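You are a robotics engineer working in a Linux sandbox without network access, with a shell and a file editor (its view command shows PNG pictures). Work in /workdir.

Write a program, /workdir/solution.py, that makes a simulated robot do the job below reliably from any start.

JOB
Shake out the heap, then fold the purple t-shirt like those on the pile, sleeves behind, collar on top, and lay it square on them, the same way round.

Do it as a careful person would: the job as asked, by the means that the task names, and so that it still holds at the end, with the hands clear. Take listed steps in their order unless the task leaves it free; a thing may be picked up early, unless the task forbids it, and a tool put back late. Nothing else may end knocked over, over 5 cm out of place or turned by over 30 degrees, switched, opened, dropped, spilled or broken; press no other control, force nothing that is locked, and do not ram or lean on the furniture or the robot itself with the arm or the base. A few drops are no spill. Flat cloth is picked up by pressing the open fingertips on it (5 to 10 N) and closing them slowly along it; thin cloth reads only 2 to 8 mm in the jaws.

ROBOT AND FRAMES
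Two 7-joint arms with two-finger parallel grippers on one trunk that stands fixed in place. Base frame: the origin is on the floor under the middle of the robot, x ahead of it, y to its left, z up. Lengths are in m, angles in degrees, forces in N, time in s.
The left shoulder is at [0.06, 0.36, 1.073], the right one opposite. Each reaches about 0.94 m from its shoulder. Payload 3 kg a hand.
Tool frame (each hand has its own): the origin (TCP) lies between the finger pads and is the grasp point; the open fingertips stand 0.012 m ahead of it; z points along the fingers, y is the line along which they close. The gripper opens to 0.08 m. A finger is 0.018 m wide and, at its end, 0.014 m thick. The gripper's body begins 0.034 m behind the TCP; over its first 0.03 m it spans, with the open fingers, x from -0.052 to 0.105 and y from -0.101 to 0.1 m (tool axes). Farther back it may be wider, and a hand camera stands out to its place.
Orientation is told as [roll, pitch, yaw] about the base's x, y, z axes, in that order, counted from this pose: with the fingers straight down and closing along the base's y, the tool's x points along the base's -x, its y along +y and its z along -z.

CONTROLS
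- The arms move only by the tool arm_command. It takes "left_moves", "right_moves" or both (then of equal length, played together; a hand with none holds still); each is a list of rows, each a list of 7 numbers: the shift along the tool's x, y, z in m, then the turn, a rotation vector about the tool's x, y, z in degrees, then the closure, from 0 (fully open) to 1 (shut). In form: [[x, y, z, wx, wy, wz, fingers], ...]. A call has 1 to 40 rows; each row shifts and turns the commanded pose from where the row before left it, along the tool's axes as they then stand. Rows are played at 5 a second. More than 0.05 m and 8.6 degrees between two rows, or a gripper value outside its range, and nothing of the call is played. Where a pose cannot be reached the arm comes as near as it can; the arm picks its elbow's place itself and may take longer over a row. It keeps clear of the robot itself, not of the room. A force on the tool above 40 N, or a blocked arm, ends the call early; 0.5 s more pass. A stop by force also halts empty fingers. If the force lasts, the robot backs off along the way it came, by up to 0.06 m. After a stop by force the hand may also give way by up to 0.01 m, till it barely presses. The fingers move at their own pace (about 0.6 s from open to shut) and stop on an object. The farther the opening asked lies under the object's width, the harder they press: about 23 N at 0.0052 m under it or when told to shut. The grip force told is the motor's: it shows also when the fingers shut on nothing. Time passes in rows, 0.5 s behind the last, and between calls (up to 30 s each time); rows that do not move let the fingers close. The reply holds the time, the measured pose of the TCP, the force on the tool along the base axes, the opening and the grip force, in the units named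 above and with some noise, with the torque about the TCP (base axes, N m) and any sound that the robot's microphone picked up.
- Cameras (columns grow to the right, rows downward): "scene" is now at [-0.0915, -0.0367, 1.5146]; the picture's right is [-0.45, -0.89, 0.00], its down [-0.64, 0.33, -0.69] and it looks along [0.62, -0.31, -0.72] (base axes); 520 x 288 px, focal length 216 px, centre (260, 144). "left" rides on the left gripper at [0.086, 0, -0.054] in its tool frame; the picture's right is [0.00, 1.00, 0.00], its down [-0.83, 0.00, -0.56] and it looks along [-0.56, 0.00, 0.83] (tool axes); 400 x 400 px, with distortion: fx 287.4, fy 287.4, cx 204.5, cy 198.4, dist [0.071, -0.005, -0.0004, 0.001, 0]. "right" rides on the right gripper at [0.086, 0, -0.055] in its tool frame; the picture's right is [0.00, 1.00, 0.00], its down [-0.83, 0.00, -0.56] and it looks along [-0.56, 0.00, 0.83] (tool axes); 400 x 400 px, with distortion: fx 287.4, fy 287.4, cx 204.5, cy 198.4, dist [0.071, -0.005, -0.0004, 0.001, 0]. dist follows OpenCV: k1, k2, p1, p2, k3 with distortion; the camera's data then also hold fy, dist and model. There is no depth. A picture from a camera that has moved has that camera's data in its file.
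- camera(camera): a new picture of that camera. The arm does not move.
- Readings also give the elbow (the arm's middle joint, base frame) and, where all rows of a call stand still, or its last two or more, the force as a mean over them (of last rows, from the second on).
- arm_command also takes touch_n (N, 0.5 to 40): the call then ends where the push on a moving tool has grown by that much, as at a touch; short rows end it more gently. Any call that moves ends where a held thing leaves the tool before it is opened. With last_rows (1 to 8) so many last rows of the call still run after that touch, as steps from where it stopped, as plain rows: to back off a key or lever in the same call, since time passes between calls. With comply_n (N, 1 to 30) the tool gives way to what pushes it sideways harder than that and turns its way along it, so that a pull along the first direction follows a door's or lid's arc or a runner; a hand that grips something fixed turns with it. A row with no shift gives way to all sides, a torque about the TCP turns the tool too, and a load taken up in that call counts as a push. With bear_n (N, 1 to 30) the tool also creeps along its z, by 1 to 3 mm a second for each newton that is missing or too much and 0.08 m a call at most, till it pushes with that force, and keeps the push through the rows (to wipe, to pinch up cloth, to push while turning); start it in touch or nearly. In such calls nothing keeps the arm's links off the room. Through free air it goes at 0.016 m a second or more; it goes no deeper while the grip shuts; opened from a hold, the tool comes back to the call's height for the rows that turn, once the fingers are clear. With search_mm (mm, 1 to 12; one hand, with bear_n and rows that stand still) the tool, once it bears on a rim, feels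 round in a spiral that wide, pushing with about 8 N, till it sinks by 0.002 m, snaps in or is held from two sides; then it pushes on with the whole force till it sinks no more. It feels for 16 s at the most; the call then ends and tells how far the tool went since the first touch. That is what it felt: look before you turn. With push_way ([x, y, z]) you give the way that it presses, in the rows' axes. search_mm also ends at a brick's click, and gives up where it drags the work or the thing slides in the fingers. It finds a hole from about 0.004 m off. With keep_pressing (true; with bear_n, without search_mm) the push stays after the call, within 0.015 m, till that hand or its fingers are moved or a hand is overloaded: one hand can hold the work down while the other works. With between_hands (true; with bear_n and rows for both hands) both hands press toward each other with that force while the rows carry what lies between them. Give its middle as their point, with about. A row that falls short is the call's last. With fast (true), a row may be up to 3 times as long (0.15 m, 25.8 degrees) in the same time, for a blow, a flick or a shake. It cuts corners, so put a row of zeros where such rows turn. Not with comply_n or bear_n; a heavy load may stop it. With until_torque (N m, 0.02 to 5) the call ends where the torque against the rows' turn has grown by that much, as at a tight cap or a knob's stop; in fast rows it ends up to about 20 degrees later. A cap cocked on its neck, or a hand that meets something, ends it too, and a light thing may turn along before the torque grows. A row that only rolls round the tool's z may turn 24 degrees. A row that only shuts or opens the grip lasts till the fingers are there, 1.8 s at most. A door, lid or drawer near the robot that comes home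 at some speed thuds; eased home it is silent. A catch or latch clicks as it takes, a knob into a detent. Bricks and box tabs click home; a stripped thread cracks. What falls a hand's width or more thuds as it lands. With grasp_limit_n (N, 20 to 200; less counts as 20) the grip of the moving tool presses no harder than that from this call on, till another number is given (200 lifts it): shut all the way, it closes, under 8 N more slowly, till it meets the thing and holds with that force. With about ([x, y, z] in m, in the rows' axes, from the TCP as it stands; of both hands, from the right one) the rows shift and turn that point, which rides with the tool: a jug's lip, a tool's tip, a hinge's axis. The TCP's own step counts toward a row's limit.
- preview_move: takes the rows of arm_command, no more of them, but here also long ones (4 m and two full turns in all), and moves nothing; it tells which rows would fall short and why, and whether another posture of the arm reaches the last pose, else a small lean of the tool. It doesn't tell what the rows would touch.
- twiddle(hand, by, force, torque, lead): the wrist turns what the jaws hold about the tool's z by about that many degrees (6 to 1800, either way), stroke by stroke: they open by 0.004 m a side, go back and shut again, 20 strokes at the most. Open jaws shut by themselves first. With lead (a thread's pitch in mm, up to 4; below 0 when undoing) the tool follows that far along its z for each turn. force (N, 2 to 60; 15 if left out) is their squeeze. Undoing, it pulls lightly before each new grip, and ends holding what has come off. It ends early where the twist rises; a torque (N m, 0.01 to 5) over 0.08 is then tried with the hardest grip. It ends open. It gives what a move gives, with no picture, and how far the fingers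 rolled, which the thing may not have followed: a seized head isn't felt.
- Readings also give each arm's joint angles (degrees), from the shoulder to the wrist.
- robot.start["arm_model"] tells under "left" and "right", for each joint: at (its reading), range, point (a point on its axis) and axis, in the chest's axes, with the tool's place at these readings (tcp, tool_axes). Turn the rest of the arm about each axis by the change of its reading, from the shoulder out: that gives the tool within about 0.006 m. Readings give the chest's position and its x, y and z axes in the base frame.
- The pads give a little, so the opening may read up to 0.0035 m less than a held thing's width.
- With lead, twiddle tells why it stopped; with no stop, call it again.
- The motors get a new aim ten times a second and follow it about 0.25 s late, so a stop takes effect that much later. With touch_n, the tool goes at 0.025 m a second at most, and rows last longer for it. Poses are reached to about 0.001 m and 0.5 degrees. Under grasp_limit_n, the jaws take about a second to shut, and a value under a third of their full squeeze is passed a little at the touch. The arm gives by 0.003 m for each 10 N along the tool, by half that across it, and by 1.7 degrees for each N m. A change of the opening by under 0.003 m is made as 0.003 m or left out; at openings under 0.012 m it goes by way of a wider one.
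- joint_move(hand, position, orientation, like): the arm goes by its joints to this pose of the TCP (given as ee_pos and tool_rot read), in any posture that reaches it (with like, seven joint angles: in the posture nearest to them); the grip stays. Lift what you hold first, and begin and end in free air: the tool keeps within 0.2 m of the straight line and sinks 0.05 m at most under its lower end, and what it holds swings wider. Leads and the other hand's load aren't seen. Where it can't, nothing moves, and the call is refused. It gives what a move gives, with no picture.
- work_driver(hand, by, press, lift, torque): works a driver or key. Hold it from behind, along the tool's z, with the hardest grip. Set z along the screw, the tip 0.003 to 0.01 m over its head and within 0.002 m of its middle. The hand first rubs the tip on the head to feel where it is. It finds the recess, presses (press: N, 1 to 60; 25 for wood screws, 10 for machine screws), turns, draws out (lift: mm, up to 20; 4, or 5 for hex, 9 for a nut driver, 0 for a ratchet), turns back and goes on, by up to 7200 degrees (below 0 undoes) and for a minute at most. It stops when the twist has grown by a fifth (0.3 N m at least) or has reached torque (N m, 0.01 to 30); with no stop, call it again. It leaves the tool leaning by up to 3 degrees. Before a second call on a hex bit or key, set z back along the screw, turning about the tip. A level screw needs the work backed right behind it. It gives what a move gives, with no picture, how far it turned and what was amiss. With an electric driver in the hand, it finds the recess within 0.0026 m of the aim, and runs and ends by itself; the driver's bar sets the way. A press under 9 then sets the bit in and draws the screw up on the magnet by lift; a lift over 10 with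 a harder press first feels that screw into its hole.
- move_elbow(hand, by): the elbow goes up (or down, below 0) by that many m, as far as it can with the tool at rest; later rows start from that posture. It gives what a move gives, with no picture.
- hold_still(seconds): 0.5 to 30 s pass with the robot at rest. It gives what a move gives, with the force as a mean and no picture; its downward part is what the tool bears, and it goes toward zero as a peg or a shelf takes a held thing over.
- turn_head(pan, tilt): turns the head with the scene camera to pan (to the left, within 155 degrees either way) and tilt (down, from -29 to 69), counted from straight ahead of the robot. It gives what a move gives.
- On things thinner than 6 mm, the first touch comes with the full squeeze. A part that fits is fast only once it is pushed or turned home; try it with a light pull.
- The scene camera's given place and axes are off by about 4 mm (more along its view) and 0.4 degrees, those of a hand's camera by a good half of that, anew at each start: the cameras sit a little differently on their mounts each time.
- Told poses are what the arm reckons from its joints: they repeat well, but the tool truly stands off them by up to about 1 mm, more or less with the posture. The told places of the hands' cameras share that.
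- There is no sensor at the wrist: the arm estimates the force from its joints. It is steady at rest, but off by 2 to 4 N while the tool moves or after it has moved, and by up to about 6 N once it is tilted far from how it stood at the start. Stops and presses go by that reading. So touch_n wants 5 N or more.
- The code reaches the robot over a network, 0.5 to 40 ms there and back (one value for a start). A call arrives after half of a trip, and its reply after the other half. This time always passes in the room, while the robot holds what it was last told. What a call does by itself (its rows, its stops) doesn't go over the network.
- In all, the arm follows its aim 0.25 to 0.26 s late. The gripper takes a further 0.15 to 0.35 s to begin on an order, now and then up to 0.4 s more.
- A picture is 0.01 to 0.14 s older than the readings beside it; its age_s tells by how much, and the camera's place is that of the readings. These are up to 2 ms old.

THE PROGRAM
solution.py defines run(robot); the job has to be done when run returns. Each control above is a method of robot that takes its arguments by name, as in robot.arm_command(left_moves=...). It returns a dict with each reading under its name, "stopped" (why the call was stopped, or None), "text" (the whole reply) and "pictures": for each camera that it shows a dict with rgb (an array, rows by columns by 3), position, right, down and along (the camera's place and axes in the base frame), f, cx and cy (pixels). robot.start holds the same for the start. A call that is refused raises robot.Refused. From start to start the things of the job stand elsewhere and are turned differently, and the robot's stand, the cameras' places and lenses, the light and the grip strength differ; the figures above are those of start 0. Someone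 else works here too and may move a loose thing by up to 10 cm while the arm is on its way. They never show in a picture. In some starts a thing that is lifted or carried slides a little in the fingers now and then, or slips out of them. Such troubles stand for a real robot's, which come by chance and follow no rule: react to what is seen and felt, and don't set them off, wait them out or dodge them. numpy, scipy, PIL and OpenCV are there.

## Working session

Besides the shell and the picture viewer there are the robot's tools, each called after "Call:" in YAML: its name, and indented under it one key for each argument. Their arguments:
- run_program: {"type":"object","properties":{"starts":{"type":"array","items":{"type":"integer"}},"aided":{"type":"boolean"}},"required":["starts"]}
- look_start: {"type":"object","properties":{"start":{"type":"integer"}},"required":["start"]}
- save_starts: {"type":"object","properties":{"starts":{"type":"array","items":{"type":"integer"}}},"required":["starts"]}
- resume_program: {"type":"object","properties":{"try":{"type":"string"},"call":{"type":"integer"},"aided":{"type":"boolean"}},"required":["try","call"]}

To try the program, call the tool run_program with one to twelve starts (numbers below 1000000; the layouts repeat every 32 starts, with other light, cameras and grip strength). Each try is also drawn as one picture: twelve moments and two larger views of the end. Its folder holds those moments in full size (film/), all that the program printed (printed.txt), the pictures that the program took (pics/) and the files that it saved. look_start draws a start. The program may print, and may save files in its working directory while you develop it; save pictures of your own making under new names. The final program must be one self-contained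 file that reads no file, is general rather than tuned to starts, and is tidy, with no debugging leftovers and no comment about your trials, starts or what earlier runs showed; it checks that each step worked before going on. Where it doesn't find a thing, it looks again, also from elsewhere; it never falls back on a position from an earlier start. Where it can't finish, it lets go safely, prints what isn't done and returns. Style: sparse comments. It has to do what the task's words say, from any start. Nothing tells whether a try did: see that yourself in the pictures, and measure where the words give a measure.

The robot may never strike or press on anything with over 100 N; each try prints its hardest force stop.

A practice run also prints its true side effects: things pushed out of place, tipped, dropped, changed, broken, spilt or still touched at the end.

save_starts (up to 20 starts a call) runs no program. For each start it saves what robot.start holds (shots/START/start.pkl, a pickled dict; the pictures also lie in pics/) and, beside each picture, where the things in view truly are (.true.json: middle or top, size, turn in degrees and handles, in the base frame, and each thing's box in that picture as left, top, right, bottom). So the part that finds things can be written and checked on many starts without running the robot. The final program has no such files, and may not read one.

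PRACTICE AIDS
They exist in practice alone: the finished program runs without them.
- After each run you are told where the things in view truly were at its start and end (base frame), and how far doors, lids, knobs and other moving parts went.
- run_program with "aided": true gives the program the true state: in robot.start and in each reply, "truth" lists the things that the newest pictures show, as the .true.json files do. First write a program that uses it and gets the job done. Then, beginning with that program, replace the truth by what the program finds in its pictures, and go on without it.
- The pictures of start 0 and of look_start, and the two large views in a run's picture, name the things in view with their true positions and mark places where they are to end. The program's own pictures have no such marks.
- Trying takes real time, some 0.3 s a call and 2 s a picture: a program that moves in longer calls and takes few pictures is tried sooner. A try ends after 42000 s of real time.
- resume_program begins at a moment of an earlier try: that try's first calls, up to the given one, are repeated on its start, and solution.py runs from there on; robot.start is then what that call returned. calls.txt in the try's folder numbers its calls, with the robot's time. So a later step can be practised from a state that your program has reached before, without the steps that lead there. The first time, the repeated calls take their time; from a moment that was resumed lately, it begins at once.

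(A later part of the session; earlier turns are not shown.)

View /workdir/pics/m.png

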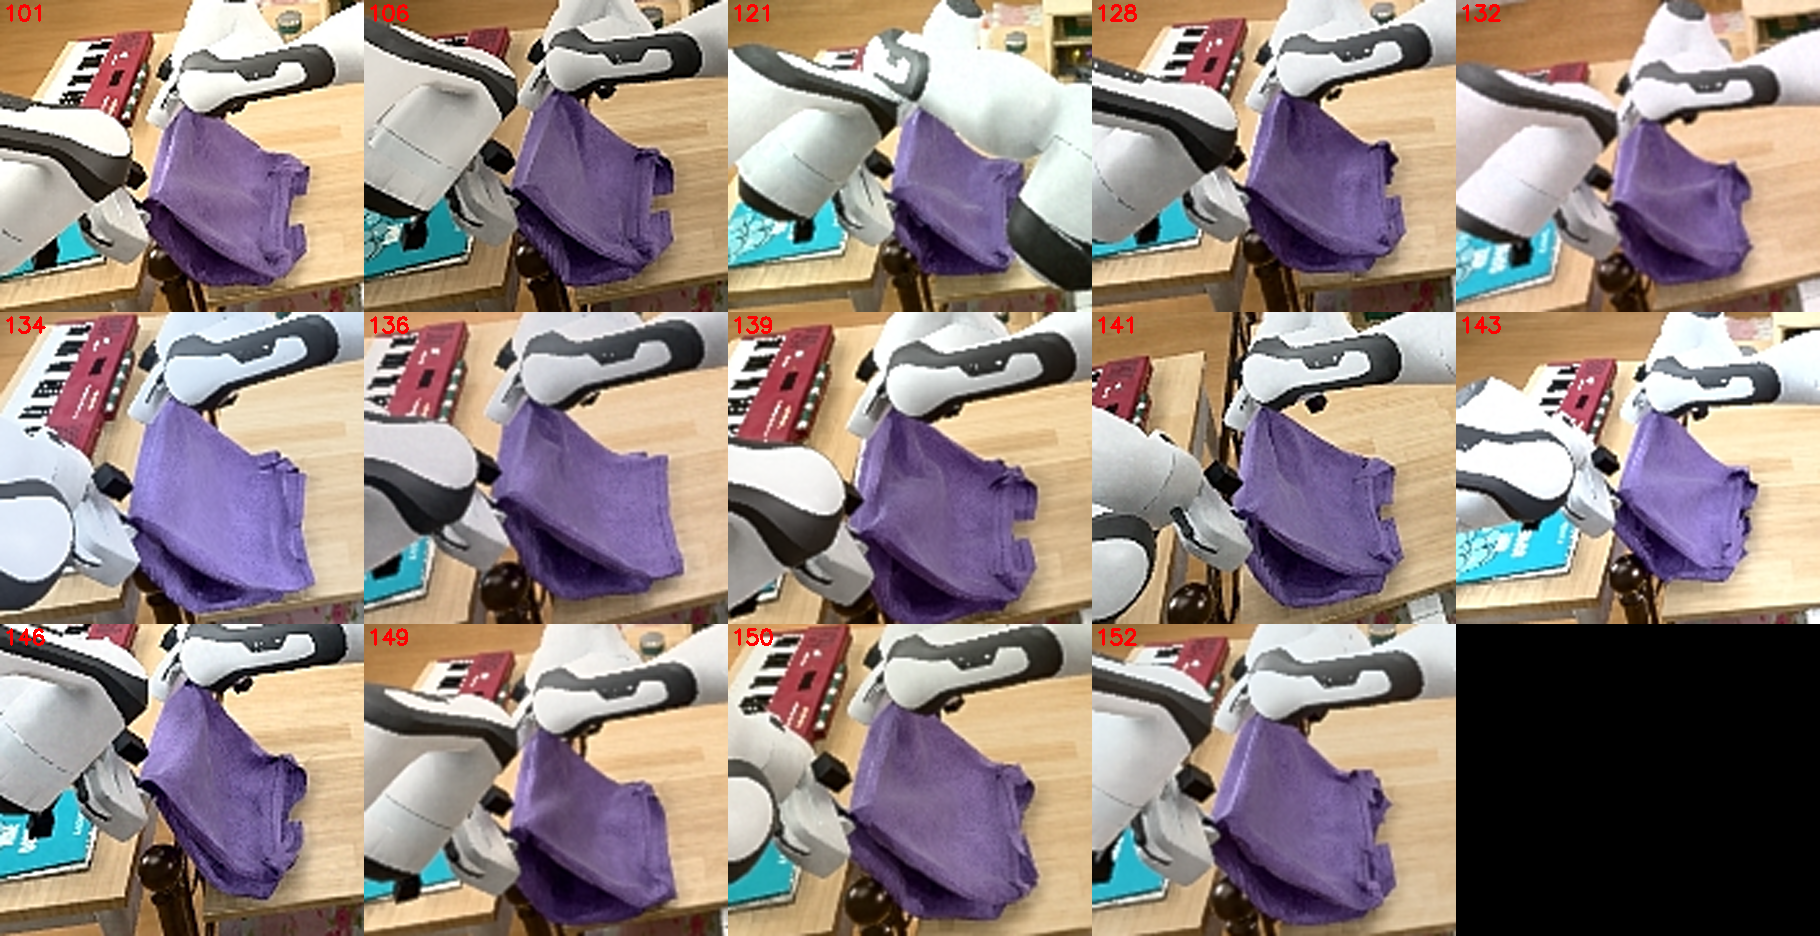

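```bash
cd /workdir && cat story.py | head -40; python3 story.py 8 029_149:30:240 029_150:30:120
```

```text
from hang import *
def story(run,lo=0,hi=999,skip=('take_tail','pick_up','see_pile','shake','survey')):
    S=states(run); ims=[]
    for s,n in zip(S,S[1:]+[{'where':''}]):
        if not max(lo,14)<=s['call']<=hi or any(k in s['where'] for k in skip): continue
        f=run+'/v%03d.jpg'%s['call']; im=None
        if 'spread' in s['where'] and 'spread' not in n['where']:
            sh=upright(load(s['file']),s['l'],s['r']); im=np.clip(sh.rgb[:350,50:500,::-1]*1.5,0,255).astype(np.uint8).copy()
            if s['T'] is not None:
                for k,c in enumerate(sh.cell(s['T'])): cv2.putText(im,'HHCCN'[k],(int(c[1])-54,int(c[0])+5),0,0.7,(0,200,0),2)
        elif os.path.exists(f): im=cv2.imread(f)[80:430,130:580].copy()
        if im is not None:
            cv2.putText(im,run.split('start')[1]+' %d'%s['call'],(3,340),0,0.8,(0,0,255),2); ims.append(im)
    return ims
if __name__=='__main__':
    cols=int(sys.argv[1]); ims=[]
    for a in sys.argv[2:]:
        a=a.split(':'); ims+=story(glob.glob('runs/%s_*start%s'%tuple(a[0].split('_')))[0],*map(int,a[1:]))
    mont(ims,'pics/m.png',cols,min(1.3,1800/450/cols))
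```

View /workdir/pics/m.png

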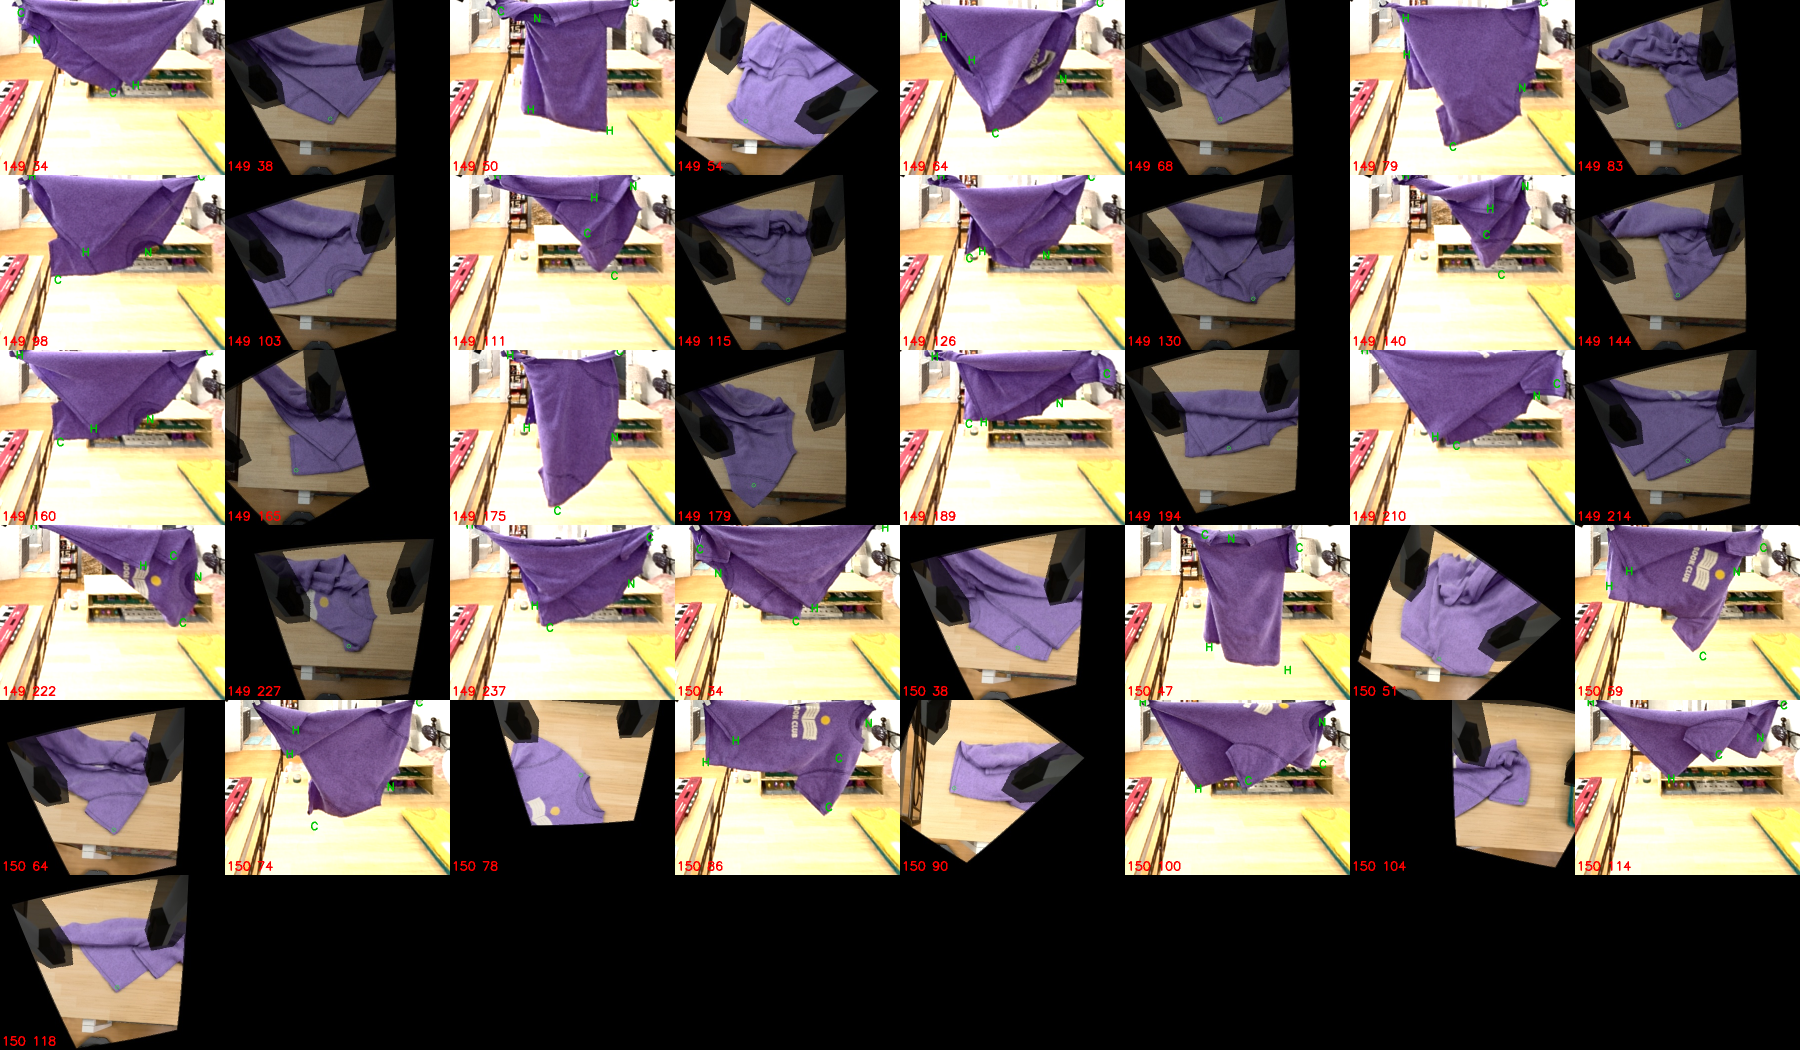

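```bash
cd /workdir && wc -l dev/*.py && cat dev/job.py
```

```text
   256 dev/base.py
   187 dev/base_old.py
    16 dev/col.py
    43 dev/dbg.py
    19 dev/e1.py
    59 dev/e2.py
    37 dev/e3.py
    12 dev/e4.py
   151 dev/e5.py
    31 dev/e6.py
   670 dev/job.py
   417 dev/job_old.py
    50 dev/pile.py
   123 dev/shirt.py
   103 dev/vis.py
    15 dev/x1.py
    37 dev/x2.py
    31 dev/x3.py
    23 dev/x4.py
    21 dev/x5.py
     9 dev/x6.py
    27 dev/x7.py
  2337 total


class Bench(Arms):
    """The arms at the table: looking at it, and taking hold of cloth."""

    def __init__(self, robot):
        super().__init__(robot)
        self.top = self.table = self.hem_line = self.pile = self.home = None
        self.fetched = self.topped = self.stacked = False
        self.ledge = dict.fromkeys((0, 90, 180, 270), 0.0)

    def spot(self, depth, across, height):
        return at(self.table.place([depth, across]), self.top + height)

    def lack(self, p, R):
        """How much room the hand's body lacks to the table, the pile and the bedpost beside the table's corner."""
        points = p + PALM @ R.T
        (depth, across), height = self.table.local(points).T, points[:, 2] - self.top
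        post = np.linalg.norm([depth - 0.047, across + 0.06, np.maximum(height - 0.046, 0)], axis=0) - 0.032
        height -= self.over_pile(points, 0.02) * (0.034 + 0.015 * self.topped)
        return max(0.007 - post.min(), 0.012 - np.maximum(height, -depth).min(), 0)

    def over_pile(self, points, margin):
        return (abs(self.pile.local(points)) < PILE / 2 + margin).all(-1)

    def pose(self, hand, p, heading, tilt=0.0):
        R = lean(hand, p, aim(heading, tilt))
        p = at(p, max(p[2], self.top + 0.018 + 0.036 * abs(R[2, 1])))
        while self.lack(p, R) > 0:
            p = p + UP * 0.003
        return p, R

    def rest(self, hand):
        return self.spot(0.02, 0.3 - 0.38 * SIDE[hand], 0.3), aim(-50 * SIDE[hand]), 0.0

    def pair(self, depth, across, height, span, tilt=25):
        return {h: self.pose(h, self.spot(depth, across - SIDE[h] * span / 2, height), self.table.heading - 60 * SIDE[h], tilt)
                for h in HANDS}

    def view(self, *hands, height=0.004):
        """The table as these hands' cameras show it, each place taken from the nearest that sees it."""
        sheets = [from_above(self.look(h), self.top + height) for h in hands]
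        sheet = sheets[0]
        places = sheet.place(np.moveaxis(np.indices(sheet.seen.shape), 0, -1))
        far = [np.linalg.norm(places - self.pos(h), axis=-1) + 9 * ~s.seen for h, s in zip(hands, sheets)]
        sheet.rgb = np.choose(np.argmin(far, 0)[..., None], [s.rgb for s in sheets])
        sheet.seen = (np.min(far, 0) < 9) & (self.table.local(places)[..., 0] < 0.57)
        snap(sheet)  #D
        return sheet

    def overview(self, left=0.14, right=0.58, height=0.004, swing=0):
        apart = {h: (self.pos(h) + [0, 0.09 * SIDE[h], 0.06],) for h in HANDS if self.span() < 0.33}
        self.path(apart, {h: (self.spot(0.1, across, 0.45), aim(self.table.heading, -8), 0.0) for h, across in zip(HANDS, (left, right))})
        self.unwind("left")
        self.unwind("right", swing)
        return self.view(*HANDS, height=height)

    def search(self, hand, find, poses, name):
        for pose in poses:
            if np.linalg.norm(self.pos(hand) - pose[0]) > 0.01:
                self.move(**{hand: (*pose, 0.0)})
                self.unwind(hand)
            pic = self.look(hand)
            found = find(pic)
            if found:
                return found, pic
        raise Trouble(f"the {name} is not in view")

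    def survey(self):
        """Finds the table's corner, its height by touch, and the pile."""
        lefts = [([x, y, 1.2], aim(0, -15)) for x, y in ((0.45, 0.04), (0.5, 0.14), (0.42, -0.04))]
        rights = [([x, y, z], aim(0, -15)) for x, y, z in ((0.58, -0.64, 1.2), (0.62, -0.8, 1.3), (0.62, -0.5, 1.3))]
        self.move(left=lefts[0], right=rights[0])
        self.table, pic = self.search("left", lambda pic: find_table(pic, 0.745), lefts, "table")
        self.move(left=(at(self.table.place([0.08, 0.1]), 0.79), aim(0)))
        self.path(dict(left=(self.pos("left") - UP * 0.06,), speed=0.012, ease=0), touch_n=5)
        self.top = self.pos("left")[2] - TIP - 0.0007 + 0.0003 * self.force("left")[2]
        self.move(left=(self.pos("left") + UP * 0.12,))
        self.table = find_table(pic, self.top) or self.table
        self.hem_line = max(0.035, self.table.local([0.7, 0.12])[1])
        self.pile = self.home = self.search("right", lambda pic: find_pile(pic, self.top + 0.036, 0), rights, "pile")[0]
        self.note(self.robot.turn_head(pan=-12, tilt=28))
        dbg("survey", self.top, self.table, self.home)  #D

    def stance(self, hand, p, heading, freedom=30, tilt=0):
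        """The rotation for a pinch at p: closing across heading as nearly as reach allows, both fingertips level."""
        def cost(option):
            flip, turn, slant = option
            R = aim(heading + flip + turn, slant)
            return (2000 * (max(stretch(hand, p, R) - REACH, 0) + self.lack(p, R)) + abs(turn) / 3 + abs(slant - tilt) / 4
                    + flip / 12 + 3 * max(abs(wrist_turn(hand, p, heading + flip + turn)) - 138, 0))

        flip, turn, slant = min(((f, t, s) for f in (0, 180) for t in range(-freedom, freedom + 1, 15)
                                 for s in range(-36, 19, 6)), key=cost)
        return aim(heading + flip + turn, slant)

    def pinch(self, goals, opening=0.055, thickness=0.004):
        """Presses the open fingertips down and closes them along the cloth; goals gives each hand its stance."""
        closure = 1 - opening / 0.08
        turned = {h: self.stance(h, at(point, self.top + TIP + max(thickness - 0.01, 0)), *rest) for h, (point, *rest) in goals.items()}
        low = {h: at(goals[h][0], self.top + thickness + 0.009 * abs(R[2, 0])) - TIP * R[:, 2] for h, R in turned.items()}
        span = np.linalg.norm(low["left"] - low["right"]) if len(low) == 2 else 1
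        mark([g[0] for g in goals.values()])  #D
        if span < 0.215:
            raise Trouble("the cloth is too narrow for both hands")
        self.path({h: (low[h] + [0, 0.09 * SIDE[h], 0.16], R, closure) for h, R in turned.items() if span < 0.33},
                  {h: (low[h] + UP * 0.066, R, closure) for h, R in turned.items()} | {"speed": 0.2 if span < 0.33 else 0.4},
                  {h: (low[h] + UP * 0.002,) for h in goals} | {"speed": 0.12})
        self.gather(goals, closure, thickness, 6)
        empty = [h for h in goals if not self.holds(h)]
        if empty:
            dbg("TROUBLE second pinch", empty)  #D
            self.path({h: (low[h] + UP * 0.015,) for h in empty}, {h: (low[h] + UP * 0.02, None, closure) for h in empty},
                      {"rows": 3}, {h: (low[h],) for h in empty} | {"speed": 0.05})
            self.gather(empty, closure, thickness + 0.012, 9)
        self.check(*goals)

    def gather(self, hands, closure, thickness, force):
        try:
            self.grip(hands, [*[closure] * round(1 + 250 * thickness), *np.arange(closure, 0.85, 0.09), 1, 1, 1], bear_n=force)
        except Trouble:
            self.path({h: (self.pos(h) + UP * 0.003,) for h in hands})
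        if min(self.state[h + "_grip_force"] for h in hands) < 5:
            self.path({h: (self.pos(h) + UP * 0.008,) for h in hands} | {"rows": 4, "ease": 0})

    def holds(self, hand):
        return 0.001 <= self.width(hand) < 0.03 and self.closure[hand] == 1

    def check(self, *hands):
        for hand in hands:
            if not self.holds(hand):
                raise Trouble(f"the {hand} hand holds nothing")

    def release(self, *hands, rise=0.08):
        self.path({h: (self.pos(h) + UP * 0.002, None, 0.5) for h in hands},
                  {h: (self.pos(h) + UP * 0.01,) for h in hands} | {"rows": 3, "ease": 0},
                  {h: (self.pos(h) + UP * (rise if self.pos(h)[2] < self.top + 0.3 else 0.01),) for h in hands} | {"speed": 0.2})

    def hoist(self, hand, depth, across):
        """The legs that lift the shirt clear of the table with one hand."""
        top = self.spot(depth, across, 0.85)
        return [{h: (at(self.pos(h), max(self.pos(h)[2], self.top + 0.13)),) for h in HANDS} | {"ease": 0.2},
                {hand: self.pose(hand, top, azimuth(hand, top), 40), OTHER[hand]: self.rest(OTHER[hand])}]

    def set_down(self, hand):
        low = self.spot(0.22, 0.3, 0.13)
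        self.path(*self.hoist(hand, 0.17, 0.24), {hand: self.pose(hand, low, azimuth(hand, low), 10), "speed": 0.25})
        self.release(hand)


class PileWork(Bench):
    """The pile lies out of the left hand's reach, so it is slid to where it is needed and back."""

    def above(self, place):
        """Poses from which the right hand's camera looks down on a place, the nearest first."""
        heading, distance = azimuth("right", place), np.linalg.norm(place - SHOULDER["right"][:2])
        for height in (0.38, 0.5, 0.62):
            back = max(0.15 * height, distance - 0.85 + 0.45 * height)
            yield at(place - back * way(heading), self.top + height), aim(heading, bearing([height, back + 0.07]) - 34)

    def see_pile(self, near):
        level = self.top + 0.036 + 0.012 * self.topped
        dbg("expect", near)  #D
        self.pile = self.search("right", lambda pic: find_pile(pic, level, near.heading, self.topped), self.above(near.origin), "pile")[0]

    def push(self, side, length, bend):
        """Pushes the pile along an arc with the open fingers and sees where it went."""
        course = [pushed(self.pile.origin, self.pile.heading, side, run, bend)
                  for run in np.linspace(0, length, int(length * (1 + abs(bend) / 500) / 0.022) + 2)]
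        flip = any(abs(wrist_turn("right", push_point(*pose, side, bend, 0), pose[1] + side)) > 148 for pose in course)
        tilt, low = 7 if self.topped or flip or side == 0 else 0, 0.0045

        def leg(pose, gap, height, **pace):
            tips = at(push_point(*pose, side, bend, gap + self.ledge[side]), self.top + height)
            R = lean("right", tips + UP * TIP, aim(pose[1] + side + 180 * flip, -tilt if flip else tilt), REACH + 0.008)
            return {"right": (tips - TIP * R[:, 2] + UP * 0.054 * abs(R[2, 1]), R, 0.0)} | pace

        # The pads rise as they push, so that their friction does not jam the pile on the table.
        legs = [leg(course[0], 0.035, 0.11), leg(course[0], 0.035, 0.048, speed=0.15), leg(course[0], 0.035, low, speed=0.045, ease=0)]
        for i in range(0, len(course) - 1, 6):
            stroke = course[i:i + 7]
            legs += [leg(pose, 0, low + 0.0012 * j, speed=0.14 if j else 0.07, ease=0) for j, pose in enumerate(stroke)]
            legs += [leg(stroke[-1], 0.015, low + 0.0012 * len(stroke)), leg(stroke[-1], 0.015, low, rows=2)]
        try:
            self.path(*legs[:-1], leg(course[-1], 0.03, 0.02), leg(course[-1], 0.035, 0.13))
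        except Trouble:
            back = self.pos("right") - at(0.015 * way(course[len(course) // 2][1] + side), 0)
            self.path({"right": (back,)}, {"right": (back + UP * 0.12,)})
            return self.see_pile(Frame(*course[len(course) // 2]))
        middle, heading = course[-1]
        self.see_pile(Frame(middle, heading))
        if abs(self.pile.heading - heading) < 4:
            self.ledge[side] += np.clip((self.pile.origin - middle) @ way(heading + side), -0.008, 0.03)

    def drag(self, goal):
        """Draws the pile's middle toward goal with the fingertips pressed on its top."""
        step = at(goal - self.pile.origin, 0)
        p = at(self.pile.origin + 0.05 * way(self.table.heading + 90), self.top + 0.04 + TIP)
        R = self.stance("right", p, azimuth("right", p))
        self.path({"right": (p + UP * 0.06, R, 0.0)}, {"right": (p + UP * 0.01,), "speed": 0.1})
        self.path({"right": (p - UP * 0.01,), "speed": 0.012, "ease": 0}, touch_n=5)
        with contextlib.suppress(Trouble):
            self.path({"rows": 3}, {"right": (self.pos("right") + step,), "speed": 0.06}, bear_n=14)
        self.move(right=(self.pos("right") + UP * 0.06,))
        self.see_pile(Frame(goal, self.pile.heading))

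    def slide_pile(self, goal, near, fence=0.0):
        """Pushes the pile to goal; a long last push ends short, to be finished after a look."""
        for _ in range(9):
            miss = pile_miss(self.pile.origin, self.pile.heading, goal)
            plan = plan_pushes(self.pile, goal, self.table, fence) if miss > near else []
            dbg("plan", miss, plan)  #D
            if not plan:
                break
            side, length, bend = plan[0]
            self.push(side, length - 0.03 * (len(plan) == 1 and length > 0.08), bend)
        return pile_miss(self.pile.origin, self.pile.heading, goal)

    def park_pile(self):
        """Makes room for the length of the shirt."""
        for _ in range(3):
            corners = self.pile.place(PILE / 2 * [[1, -1], [-1, -1]])
            lack = self.hem_line + 0.755 - self.table.local(corners)[:, 1].min()
            if lack < 0.02:
                return
            turn = np.clip(min(self.table.heading, 0) - self.pile.heading, -100 * lack, 100 * lack)
            length = lack - 0.002 * abs(turn)
            self.push(270, length, turn / length)

    def fetch_pile(self, goal, fence):
        """Draws the pile near, turns it by pushing its near end, and pushes it the rest of the way."""
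        left = self.pile
        self.see_pile(left)
        if np.linalg.norm(self.pile.origin - left.origin) > 0.035:
            self.home = Frame(self.home.origin + self.pile.origin - left.origin, self.home.heading)
        self.fetched = True
        for _ in range(9):
            turn = goal.heading - self.pile.heading
            staging = self.table.place([0.125, self.table.local(goal.origin)[1] + 0.05 + 0.003 * max(turn, 0)])
            if np.linalg.norm(self.pile.origin - staging) > 0.07:
                self.drag(staging)
            elif turn > 12:
                self.push(0, turn / BEND[1], BEND[1])
            elif self.slide_pile(goal, 0.007, fence) < 0.015:
                return
            else:
                self.drag(staging)
        raise Trouble("the pile would not come within reach of both hands")

    def return_pile(self):
        """Pushes the pile home; from beyond its place it has to be drawn."""
        self.see_pile(self.pile)
        if self.home.local(self.pile.origin).max() > 0.03 and not self.topped:
            self.drag(self.home.place([-0.01, -0.01]))
        if self.slide_pile(self.home, 0.014) > 0.035:
            raise Trouble("the pile is not back in its place")
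        self.fetched = False


class Opening(PileWork):
    """From the heap to a hold by one hem corner and the shoulder above it."""

    def pick_up(self, hand):
        """Takes the heap by its top, or a shirt that lies flatter by a corner."""
        sheet = self.overview()
< truncated lines 290-429 >
...wide as the pile."""

    def lay_out(self, hem):
        """Draws the shirt over the table's front edge until it lies flat; the left hand holds it hem from its middle."""
        depth = next(d for d in np.arange(0.37, 0.2, -0.005)
                     if np.linalg.norm(self.table.place([d, self.hem_line]) - SHOULDER["left"][:2]) < 0.845)
        shirt = Frame(self.table.place([depth - FOLD, self.hem_line + 0.005]), self.table.heading + 5)
        held = {"left": (hem, 0.015), "right": (FOLD, 0.01 + np.sqrt(self.span() ** 2 - (hem - FOLD) ** 2))}

        def leg(back, height, farthest, **pace):
            return {h: self.pose(h, at(shirt.place([min(u - back, farthest), v]), self.top + height), shirt.heading - 75 * SIDE[h])
                    for h, (u, v) in held.items()} | pace

        self.path(leg(0, 0.58, -0.28, speed=0.3), leg(0, 0.24, -0.28, speed=0.3),
                  leg(0.07, 0.14, FOLD + 0.015, speed=0.2, ease=0.3), leg(0, 0.025, FOLD, speed=0.15))
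        self.check(*HANDS)
        self.release(*HANDS)
        return Frame(shirt.place([0.02, 0]), shirt.heading)

    def inspect(self, guess):
        """Looks at the laid shirt: its frame, its inner points in that, whether the print shows, and how far it is off flat."""
        sheet = self.overview()
        shirt, misses = fit_pattern(sheet, ndimage.binary_fill_holes(cloth(sheet)), guess, RIM[(RIM[:, 0] < 0.1) & (RIM[:, 0] > -0.28)])
        inner = shirt.local(inside(sheet, INSET))
        printed = (abs(shirt.local(sheet.points(sheet.seen & ~purple(sheet.rgb))) - [-0.02, 0.43]) < [0.1, 0.11]).all(1).sum()
        dbg("flat", guess, shirt, np.percentile(abs(misses), [50, 90, 100]), far_edge(inner), printed)  #D
        mark(shirt.place(RIM), 1)  #D
        return shirt, inner, printed > 60, np.percentile(abs(misses), 85)

    def turn_over(self, shirt, inner):
        """Lifts the shirt by the near fold line and lays it on its other face, which folds that side in."""
        line = inner[abs(inner @ [1, 0.02] + 0.113) < 0.002]
        if len(line) == 0 or np.ptp(line[:, 1]) < 0.5:
            raise Trouble("the shirt lies crumpled")
        hem, shoulder = line[np.argmin(line[:, 1])], line[np.argmax(line[:, 1])]
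        self.pinch({"left": (shirt.place(hem + [0, 0.003]), shirt.heading - 90, 0),
                    "right": (shirt.place(shoulder - [0, 0.004]), shirt.heading + 90, 0, -6)}, opening=0.045)
        if self.width("left") < 0.0026:
            # With only one layer held, the hem would fall open.
            self.release("left", rise=0.03)
            self.pinch({"left": (shirt.place(hem + [0, 0.018]), shirt.heading - 90, 0)})
        self.spread(self.span() - 0.005, 0.66)
        return self.lay_out(0.115)

    def fold_side(self, shirt, inner):
        """Draws the shirt nearer by its near side and folds that in, with its sleeve."""
        # The strip narrows toward the hem, so that the hem stays hidden under the chest.
        slope, offset = np.polyfit(STATIONS, far_edge(inner) - 0.226 - 0.07 * STATIONS, 1)
        crease = Frame(shirt.place([offset, 0]), shirt.heading + bearing([1, slope]))
        inner = inner[(self.table.local(shirt.place(inner)) > [0.03, 0.02]).all(1) & (inner[:, 0] > -0.31)]
        corners = {h: shirt.place(inner[np.argmin((inner - corner) @ unit(inward) + 0.3 * np.linalg.norm(inner - corner, axis=1))])
                   for h, corner, inward in (("left", HEM * [-1, 1], [1, 1]), ("right", CUFF * [-1, 1], [1, -0.2]))}
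        held = {h: crease.local(corners[h]) for h in HANDS}
        dbg("side", held, crease)  #D
        tilts = {"left": -24, "right": 0}
        self.pinch({h: (corners[h], crease.heading - 80 * SIDE[h], 0, tilts[h]) for h in HANDS}, opening=0.04)
        crease = Frame(self.table.place([0.04, self.hem_line + 0.04]), self.table.heading - 2)

        def leg(outward, upward, height, short=0.0, **pace):
            roll = Rot.from_rotvec([0, 15, 0], degrees=True).as_matrix()
            return {h: (at(crease.place([outward * u - short, v]), self.top + height + upward * abs(u)),
                        roll @ aim(crease.heading - 80 * SIDE[h], tilts[h])) for h, (u, v) in held.items()} | pace

        self.path({h: (self.pos(h) + UP * 0.02,) for h in HANDS} | {"speed": 0.1}, leg(1, 0, 0.035, -0.01, speed=0.12),
                  leg(0.6, 0.6, 0.02, speed=0.2, ease=0.2), leg(0, 0.88, 0.005, 0.01, speed=0.2, ease=0),
                  leg(-0.6, 0.5, 0.015, 0.025, speed=0.15, ease=0), leg(-1, 0, 0.03, 0.03, speed=0.12, ease=0.3))
        self.check(*HANDS)
        self.release(*HANDS)

    def make_strip(self):
        """Ends with the shirt face down, both sides and sleeves folded onto its back."""
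        self.open_out()
        shirt, inner, printed, error = self.inspect(self.lay_out(HEM[0] - 0.015))
        for _ in range(4):
            shirt, inner, printed, error = self.inspect(self.turn_over(shirt, inner))
            if not printed and error < 0.027 and abs(far_edge(inner) - 0.124 - 0.042 * STATIONS).max() < 0.022:
                return self.fold_side(shirt, inner)
            if error > 0.033:
                break
        raise Trouble("the shirt would not lie flat")


class Job(Flattening):
    """From the strip to a packet that is rolled over onto the pile."""

    def measure(self, sheet, expected, tolerance):
        """Checks the size of the folded shirt and gives the frame on its middle line."""
        box, size = fit_box(sheet.outline(cloth(sheet)), self.table.heading)
        dbg("box", box, size)  #D
        if (abs(size - expected) > tolerance).any():
            raise Trouble("a fold came out the wrong size")
        points = box.local(inside(sheet, 0))
        left, right = (points[abs(points[:, 1] - v) < 0.012].mean(0) for v in (0.04 - size[1] / 2, size[1] / 2 - 0.065))
        return Frame(box.place((left + right) / 2), box.heading + bearing((right - left)[::-1]))

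    def take_end(self, sheet, box, end, thickness, outward=0.0, limit=1.0):
        """Pinches the near and the far corner of the left end (-1) or the right one (1); gives their frame and places in it."""
        inner = box.local(inside(sheet, 0.0135))
        corners = np.array([inner[np.argmax(inner @ [-SIDE[h], end] - (inner[:, 1] > limit))] for h in HANDS])
        corners[:, 0] += max(0.111 - np.ptp(corners[:, 0]) / 2, outward) * np.array([-1, 1])
        self.pinch({h: (box.place(corner), box.heading + 6 - 64 * SIDE[h], 0, 15 - 3 * SIDE[h])
                    for h, corner in zip(HANDS, corners)}, 0.04 + outward, thickness)
        dbg("corners", box, corners)  #D
        middle = [0, corners[:, 1].mean()]
        return Frame(box.place(middle), box.heading), corners - middle

    def lift(self):
        return {h: (self.pos(h) + UP * 0.03,) for h in HANDS} | {"speed": 0.1, "ease": 0.2}

    def abreast(self, frame, held, along, height, tilt=26, **pace):
        """Both hands across the strip, the left one at its near edge."""
        poses = {h: self.pose(h, at(frame.place(place + [0, along]), self.top + height), frame.heading + 5 - 65 * SIDE[h], tilt)
                 for h, place in zip(HANDS, held)}
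        return {h: (p - TIP * at(R[:, 2], 0), R) for h, (p, R) in poses.items()} | {"speed": 0.16, "ease": 0.2} | pace

    def glance(self, frame, back=0.1):
        """As the head's camera sees it: how far along frame the collar lies, and the two edges so far back from it."""
        sheet = from_above(self.look("scene"), self.top + 0.006)
        snap(sheet)  #D
        across, along = frame.local(sheet.points(cloth(sheet))).T
        collar = along[abs(across) < 0.11].max(initial=-1)
        band = across[abs(along - collar + back) < 0.03]
        return collar, np.percentile(band, [2, 98]) if len(band) else np.zeros(2)

    def fold_across(self):
        """Draws the strip to the left by its hem and lays the hem on the shoulders."""
        sheet = self.overview(0.14, self.hem_line + 0.55, 0.008, 35)
        strip = self.measure(sheet, STRIP, 0.04)
        before = self.glance(strip, 0.2)[1]
        hem, held = self.take_end(sheet, strip, -1, 0.006, 0.005)
        # The fingers have only the side flaps, so the hem is taut with the hands a little farther apart.
        apart = np.array([[-0.01, 0], [0.01, 0]])
        self.path(self.lift(), self.abreast(hem, held + apart, -0.015, 0.14), self.abreast(hem, held + apart, -0.1, 0.335, 32, ease=0.5))
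        self.check(*HANDS)
        collar, edges = self.glance(hem)
        dbg("drawn", collar, before, edges)  #D
        collar, drift = np.clip(collar, 0.32, 0.44), 0.6 * np.mean(edges - before) * (np.ptp(edges - before) < 0.035)
        self.path(*[self.abreast(hem, held * [1, mirror] + wide * apart + [drift, 0], collar - back, height, 24)
                    for back, height, mirror, wide in ((0.39, 0.275, 0, 1), (0.26, 0.18, -0.5, 1), (0.13, 0.095, -1, 1), (0.022, 0.04, -1, 0.4))])
        self.check(*HANDS)
        self.release(*HANDS)

    def double_back(self):
        """Begins to roll the packet over: draws it left by its fold and lays that on the collar."""
        sheet = self.overview(0.12, 0.5, 0.012, 35)
        fold, held = self.take_end(sheet, self.measure(sheet, [0.28, 0.33], 0.04), -1, 0.011)
        along = max(fold.local([self.table.place([0.16, -0.06]), [0.73, 0.19]])[:, 1])
        self.path(self.lift(), self.abreast(fold, held, -0.04, 0.11), self.abreast(fold, held, along, 0.195, 30, ease=0.5))
        self.check(*HANDS)
        collar = self.glance(fold)[0]
        dbg("drawn", collar - along)  #D
        collar = np.clip(collar, along + 0.16, along + 0.29)
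        self.path(self.abreast(fold, held * [1, 0], collar - 0.14, 0.145), self.abreast(fold, held * [1, -1], collar - 0.03, 0.045, 22))
        self.check(*HANDS)
        self.release(*HANDS)

    def see_doubled(self):
        """The doubled packet, the frame in the middle of its right edge, and where in that the print ends."""
        sheet = self.overview(0.1, 0.48, 0.025, 35)
        foot = find_print(sheet, self.table.heading)
        middle = foot.local(self.measure(sheet, [0.28, 0.19], 0.05).origin)[0]
        along = foot.local(sheet.outline(cloth(sheet)))[:, 1].max()
        return sheet, Frame(foot.place([middle, along]), foot.heading), -along

    def stack(self):
        """Brings the pile's collar up to the packet's and rolls the packet onto it."""
        edge = self.see_doubled()[1]
        for skew in range(11):
            berth = Frame(edge.place([-0.004, 0.008]), edge.heading - skew)
            if np.linalg.norm(berth.place([-0.125, 0.355]) - SHOULDER["left"][:2]) < 0.865:
                break
        goal = Frame(berth.place([0, COLLAR]), berth.heading + 90)
        dbg("berth", edge, skew, goal)  #D
        self.move(left=self.rest("left"))
        self.fetch_pile(goal, self.table.local(edge.origin)[1] - 0.012)
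        sheet, edge, foot = self.see_doubled()
        start, held = self.take_end(sheet, edge, 1, 0.018, limit=foot + 0.028)
        # The hands end where the cloth between them belongs once the collar lies on the pile's.
        length = 0.322 + edge.local(start.origin)[1] - foot
        berth = Frame(self.pile.place([COLLAR, 0.004]), self.pile.heading - 90)
        dbg("roll", foot, length, held)  #D
        self.topped = True

        def leg(share, along, height, tilt, **pace):
            frame = Frame(start.origin + share * (berth.origin - start.origin), start.heading + share * (berth.heading - start.heading))
            return self.abreast(frame, held, along, height, tilt, **pace)

        self.path(self.lift(), leg(0, 0.03, 0.11, 20), leg(0.6, 0.19, 0.145, 26), leg(1, 0.3, 0.115, 22), leg(1, length, 0.075, 18, ease=0.6))
        self.check(*HANDS)
        self.release(*HANDS)
        self.stacked = True

    def judge(self):
        """Checks the shirt's edges against those of the pile."""
        self.path({h: (self.pos(h) + [0, 0.09 * SIDE[h], 0.06],) for h in HANDS}, {"left": self.rest("left")},
                  {"right": (*next(self.above(self.pile.origin)), 0.0)})
        sheet = self.view("right", height=0.05)
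        outline = Frame(self.pile.place([0.004, 0.004]), self.pile.heading - 90).local(sheet.outline(cloth(sheet)))
        beyond = np.c_[-outline, outline] - np.tile(PACKET / 2, 2)
        edges = np.array([np.percentile([-1, *beyond[beyond.argmax(1) == side, side]], 70) for side in range(4)])
        jut = (beyond.max(0) - np.maximum(edges, 0)).max()
        edges[1] += COLLAR_TIPS
        skew = find_print(sheet, self.pile.heading).heading - self.pile.heading
        dbg("judge", edges, beyond.max(0), skew)  #D
        if max(*abs(edges), *abs(edges[:2] + edges[2:])) > 0.023 or jut > 0.015 or abs(skew) > 8:
            raise Trouble("the shirt does not lie neatly on the pile")

    def clear_table(self):
        """Leaves the shirt on the table or in the right hand alone, and a fetched pile back in its place."""
        self.stacked = False
        for hand in HANDS:
            if self.closure[hand] > 0.1 and not self.holds(hand):
                self.release(hand)
        if self.fetched:
            self.release("right")
            if not self.holds("left"):
                self.pick_up("left")
            self.path(*self.hoist("left", 0.15, -0.04))
            self.topped = False
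            self.return_pile()
        if self.holds("left"):
            self.release("left") if self.holds("right") else self.set_down("left")

    def fold(self):
        self.clear_table()
        self.make_strip()
        self.fold_across()
        self.double_back()
        self.stack()
        self.judge()

    def tidy(self):
        """Puts the pile back and ends with the hands empty and clear."""
        if not self.stacked:
            self.clear_table()
        if self.holds("right"):
            self.set_down("right")
        self.move(left=self.rest("left"))
        self.return_pile()
        self.move(right=(self.spot(0, 0.42, 0.35), aim(0), 0.0))

    def persist(self, step, tries, until=np.inf):
        """Begins a step anew after a trouble, and tells whether it was done."""
        for _ in range(tries):
            try:
                step()
                return True
            except (Trouble, self.robot.Refused) as trouble:
                print(f"{step.__name__}: {trouble}")
                dbg("TROUBLE", trouble)  #D
            if self.state["time"] > until:
                break
        return False


def run(robot):
    job = Job(robot)
    if not job.persist(job.survey, 2):
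        print("Not done: the table or the pile was not found, so the shirt is not folded.")
        return
    if not job.persist(job.fold, 15, PATIENCE):
        print("Not done: the shirt does not lie neatly folded on the pile.")
    if not job.persist(job.tidy, 3):
        print("Not done: the pile is not back in its place.")
        with contextlib.suppress(Trouble, robot.Refused):
            job.release(*HANDS)
```

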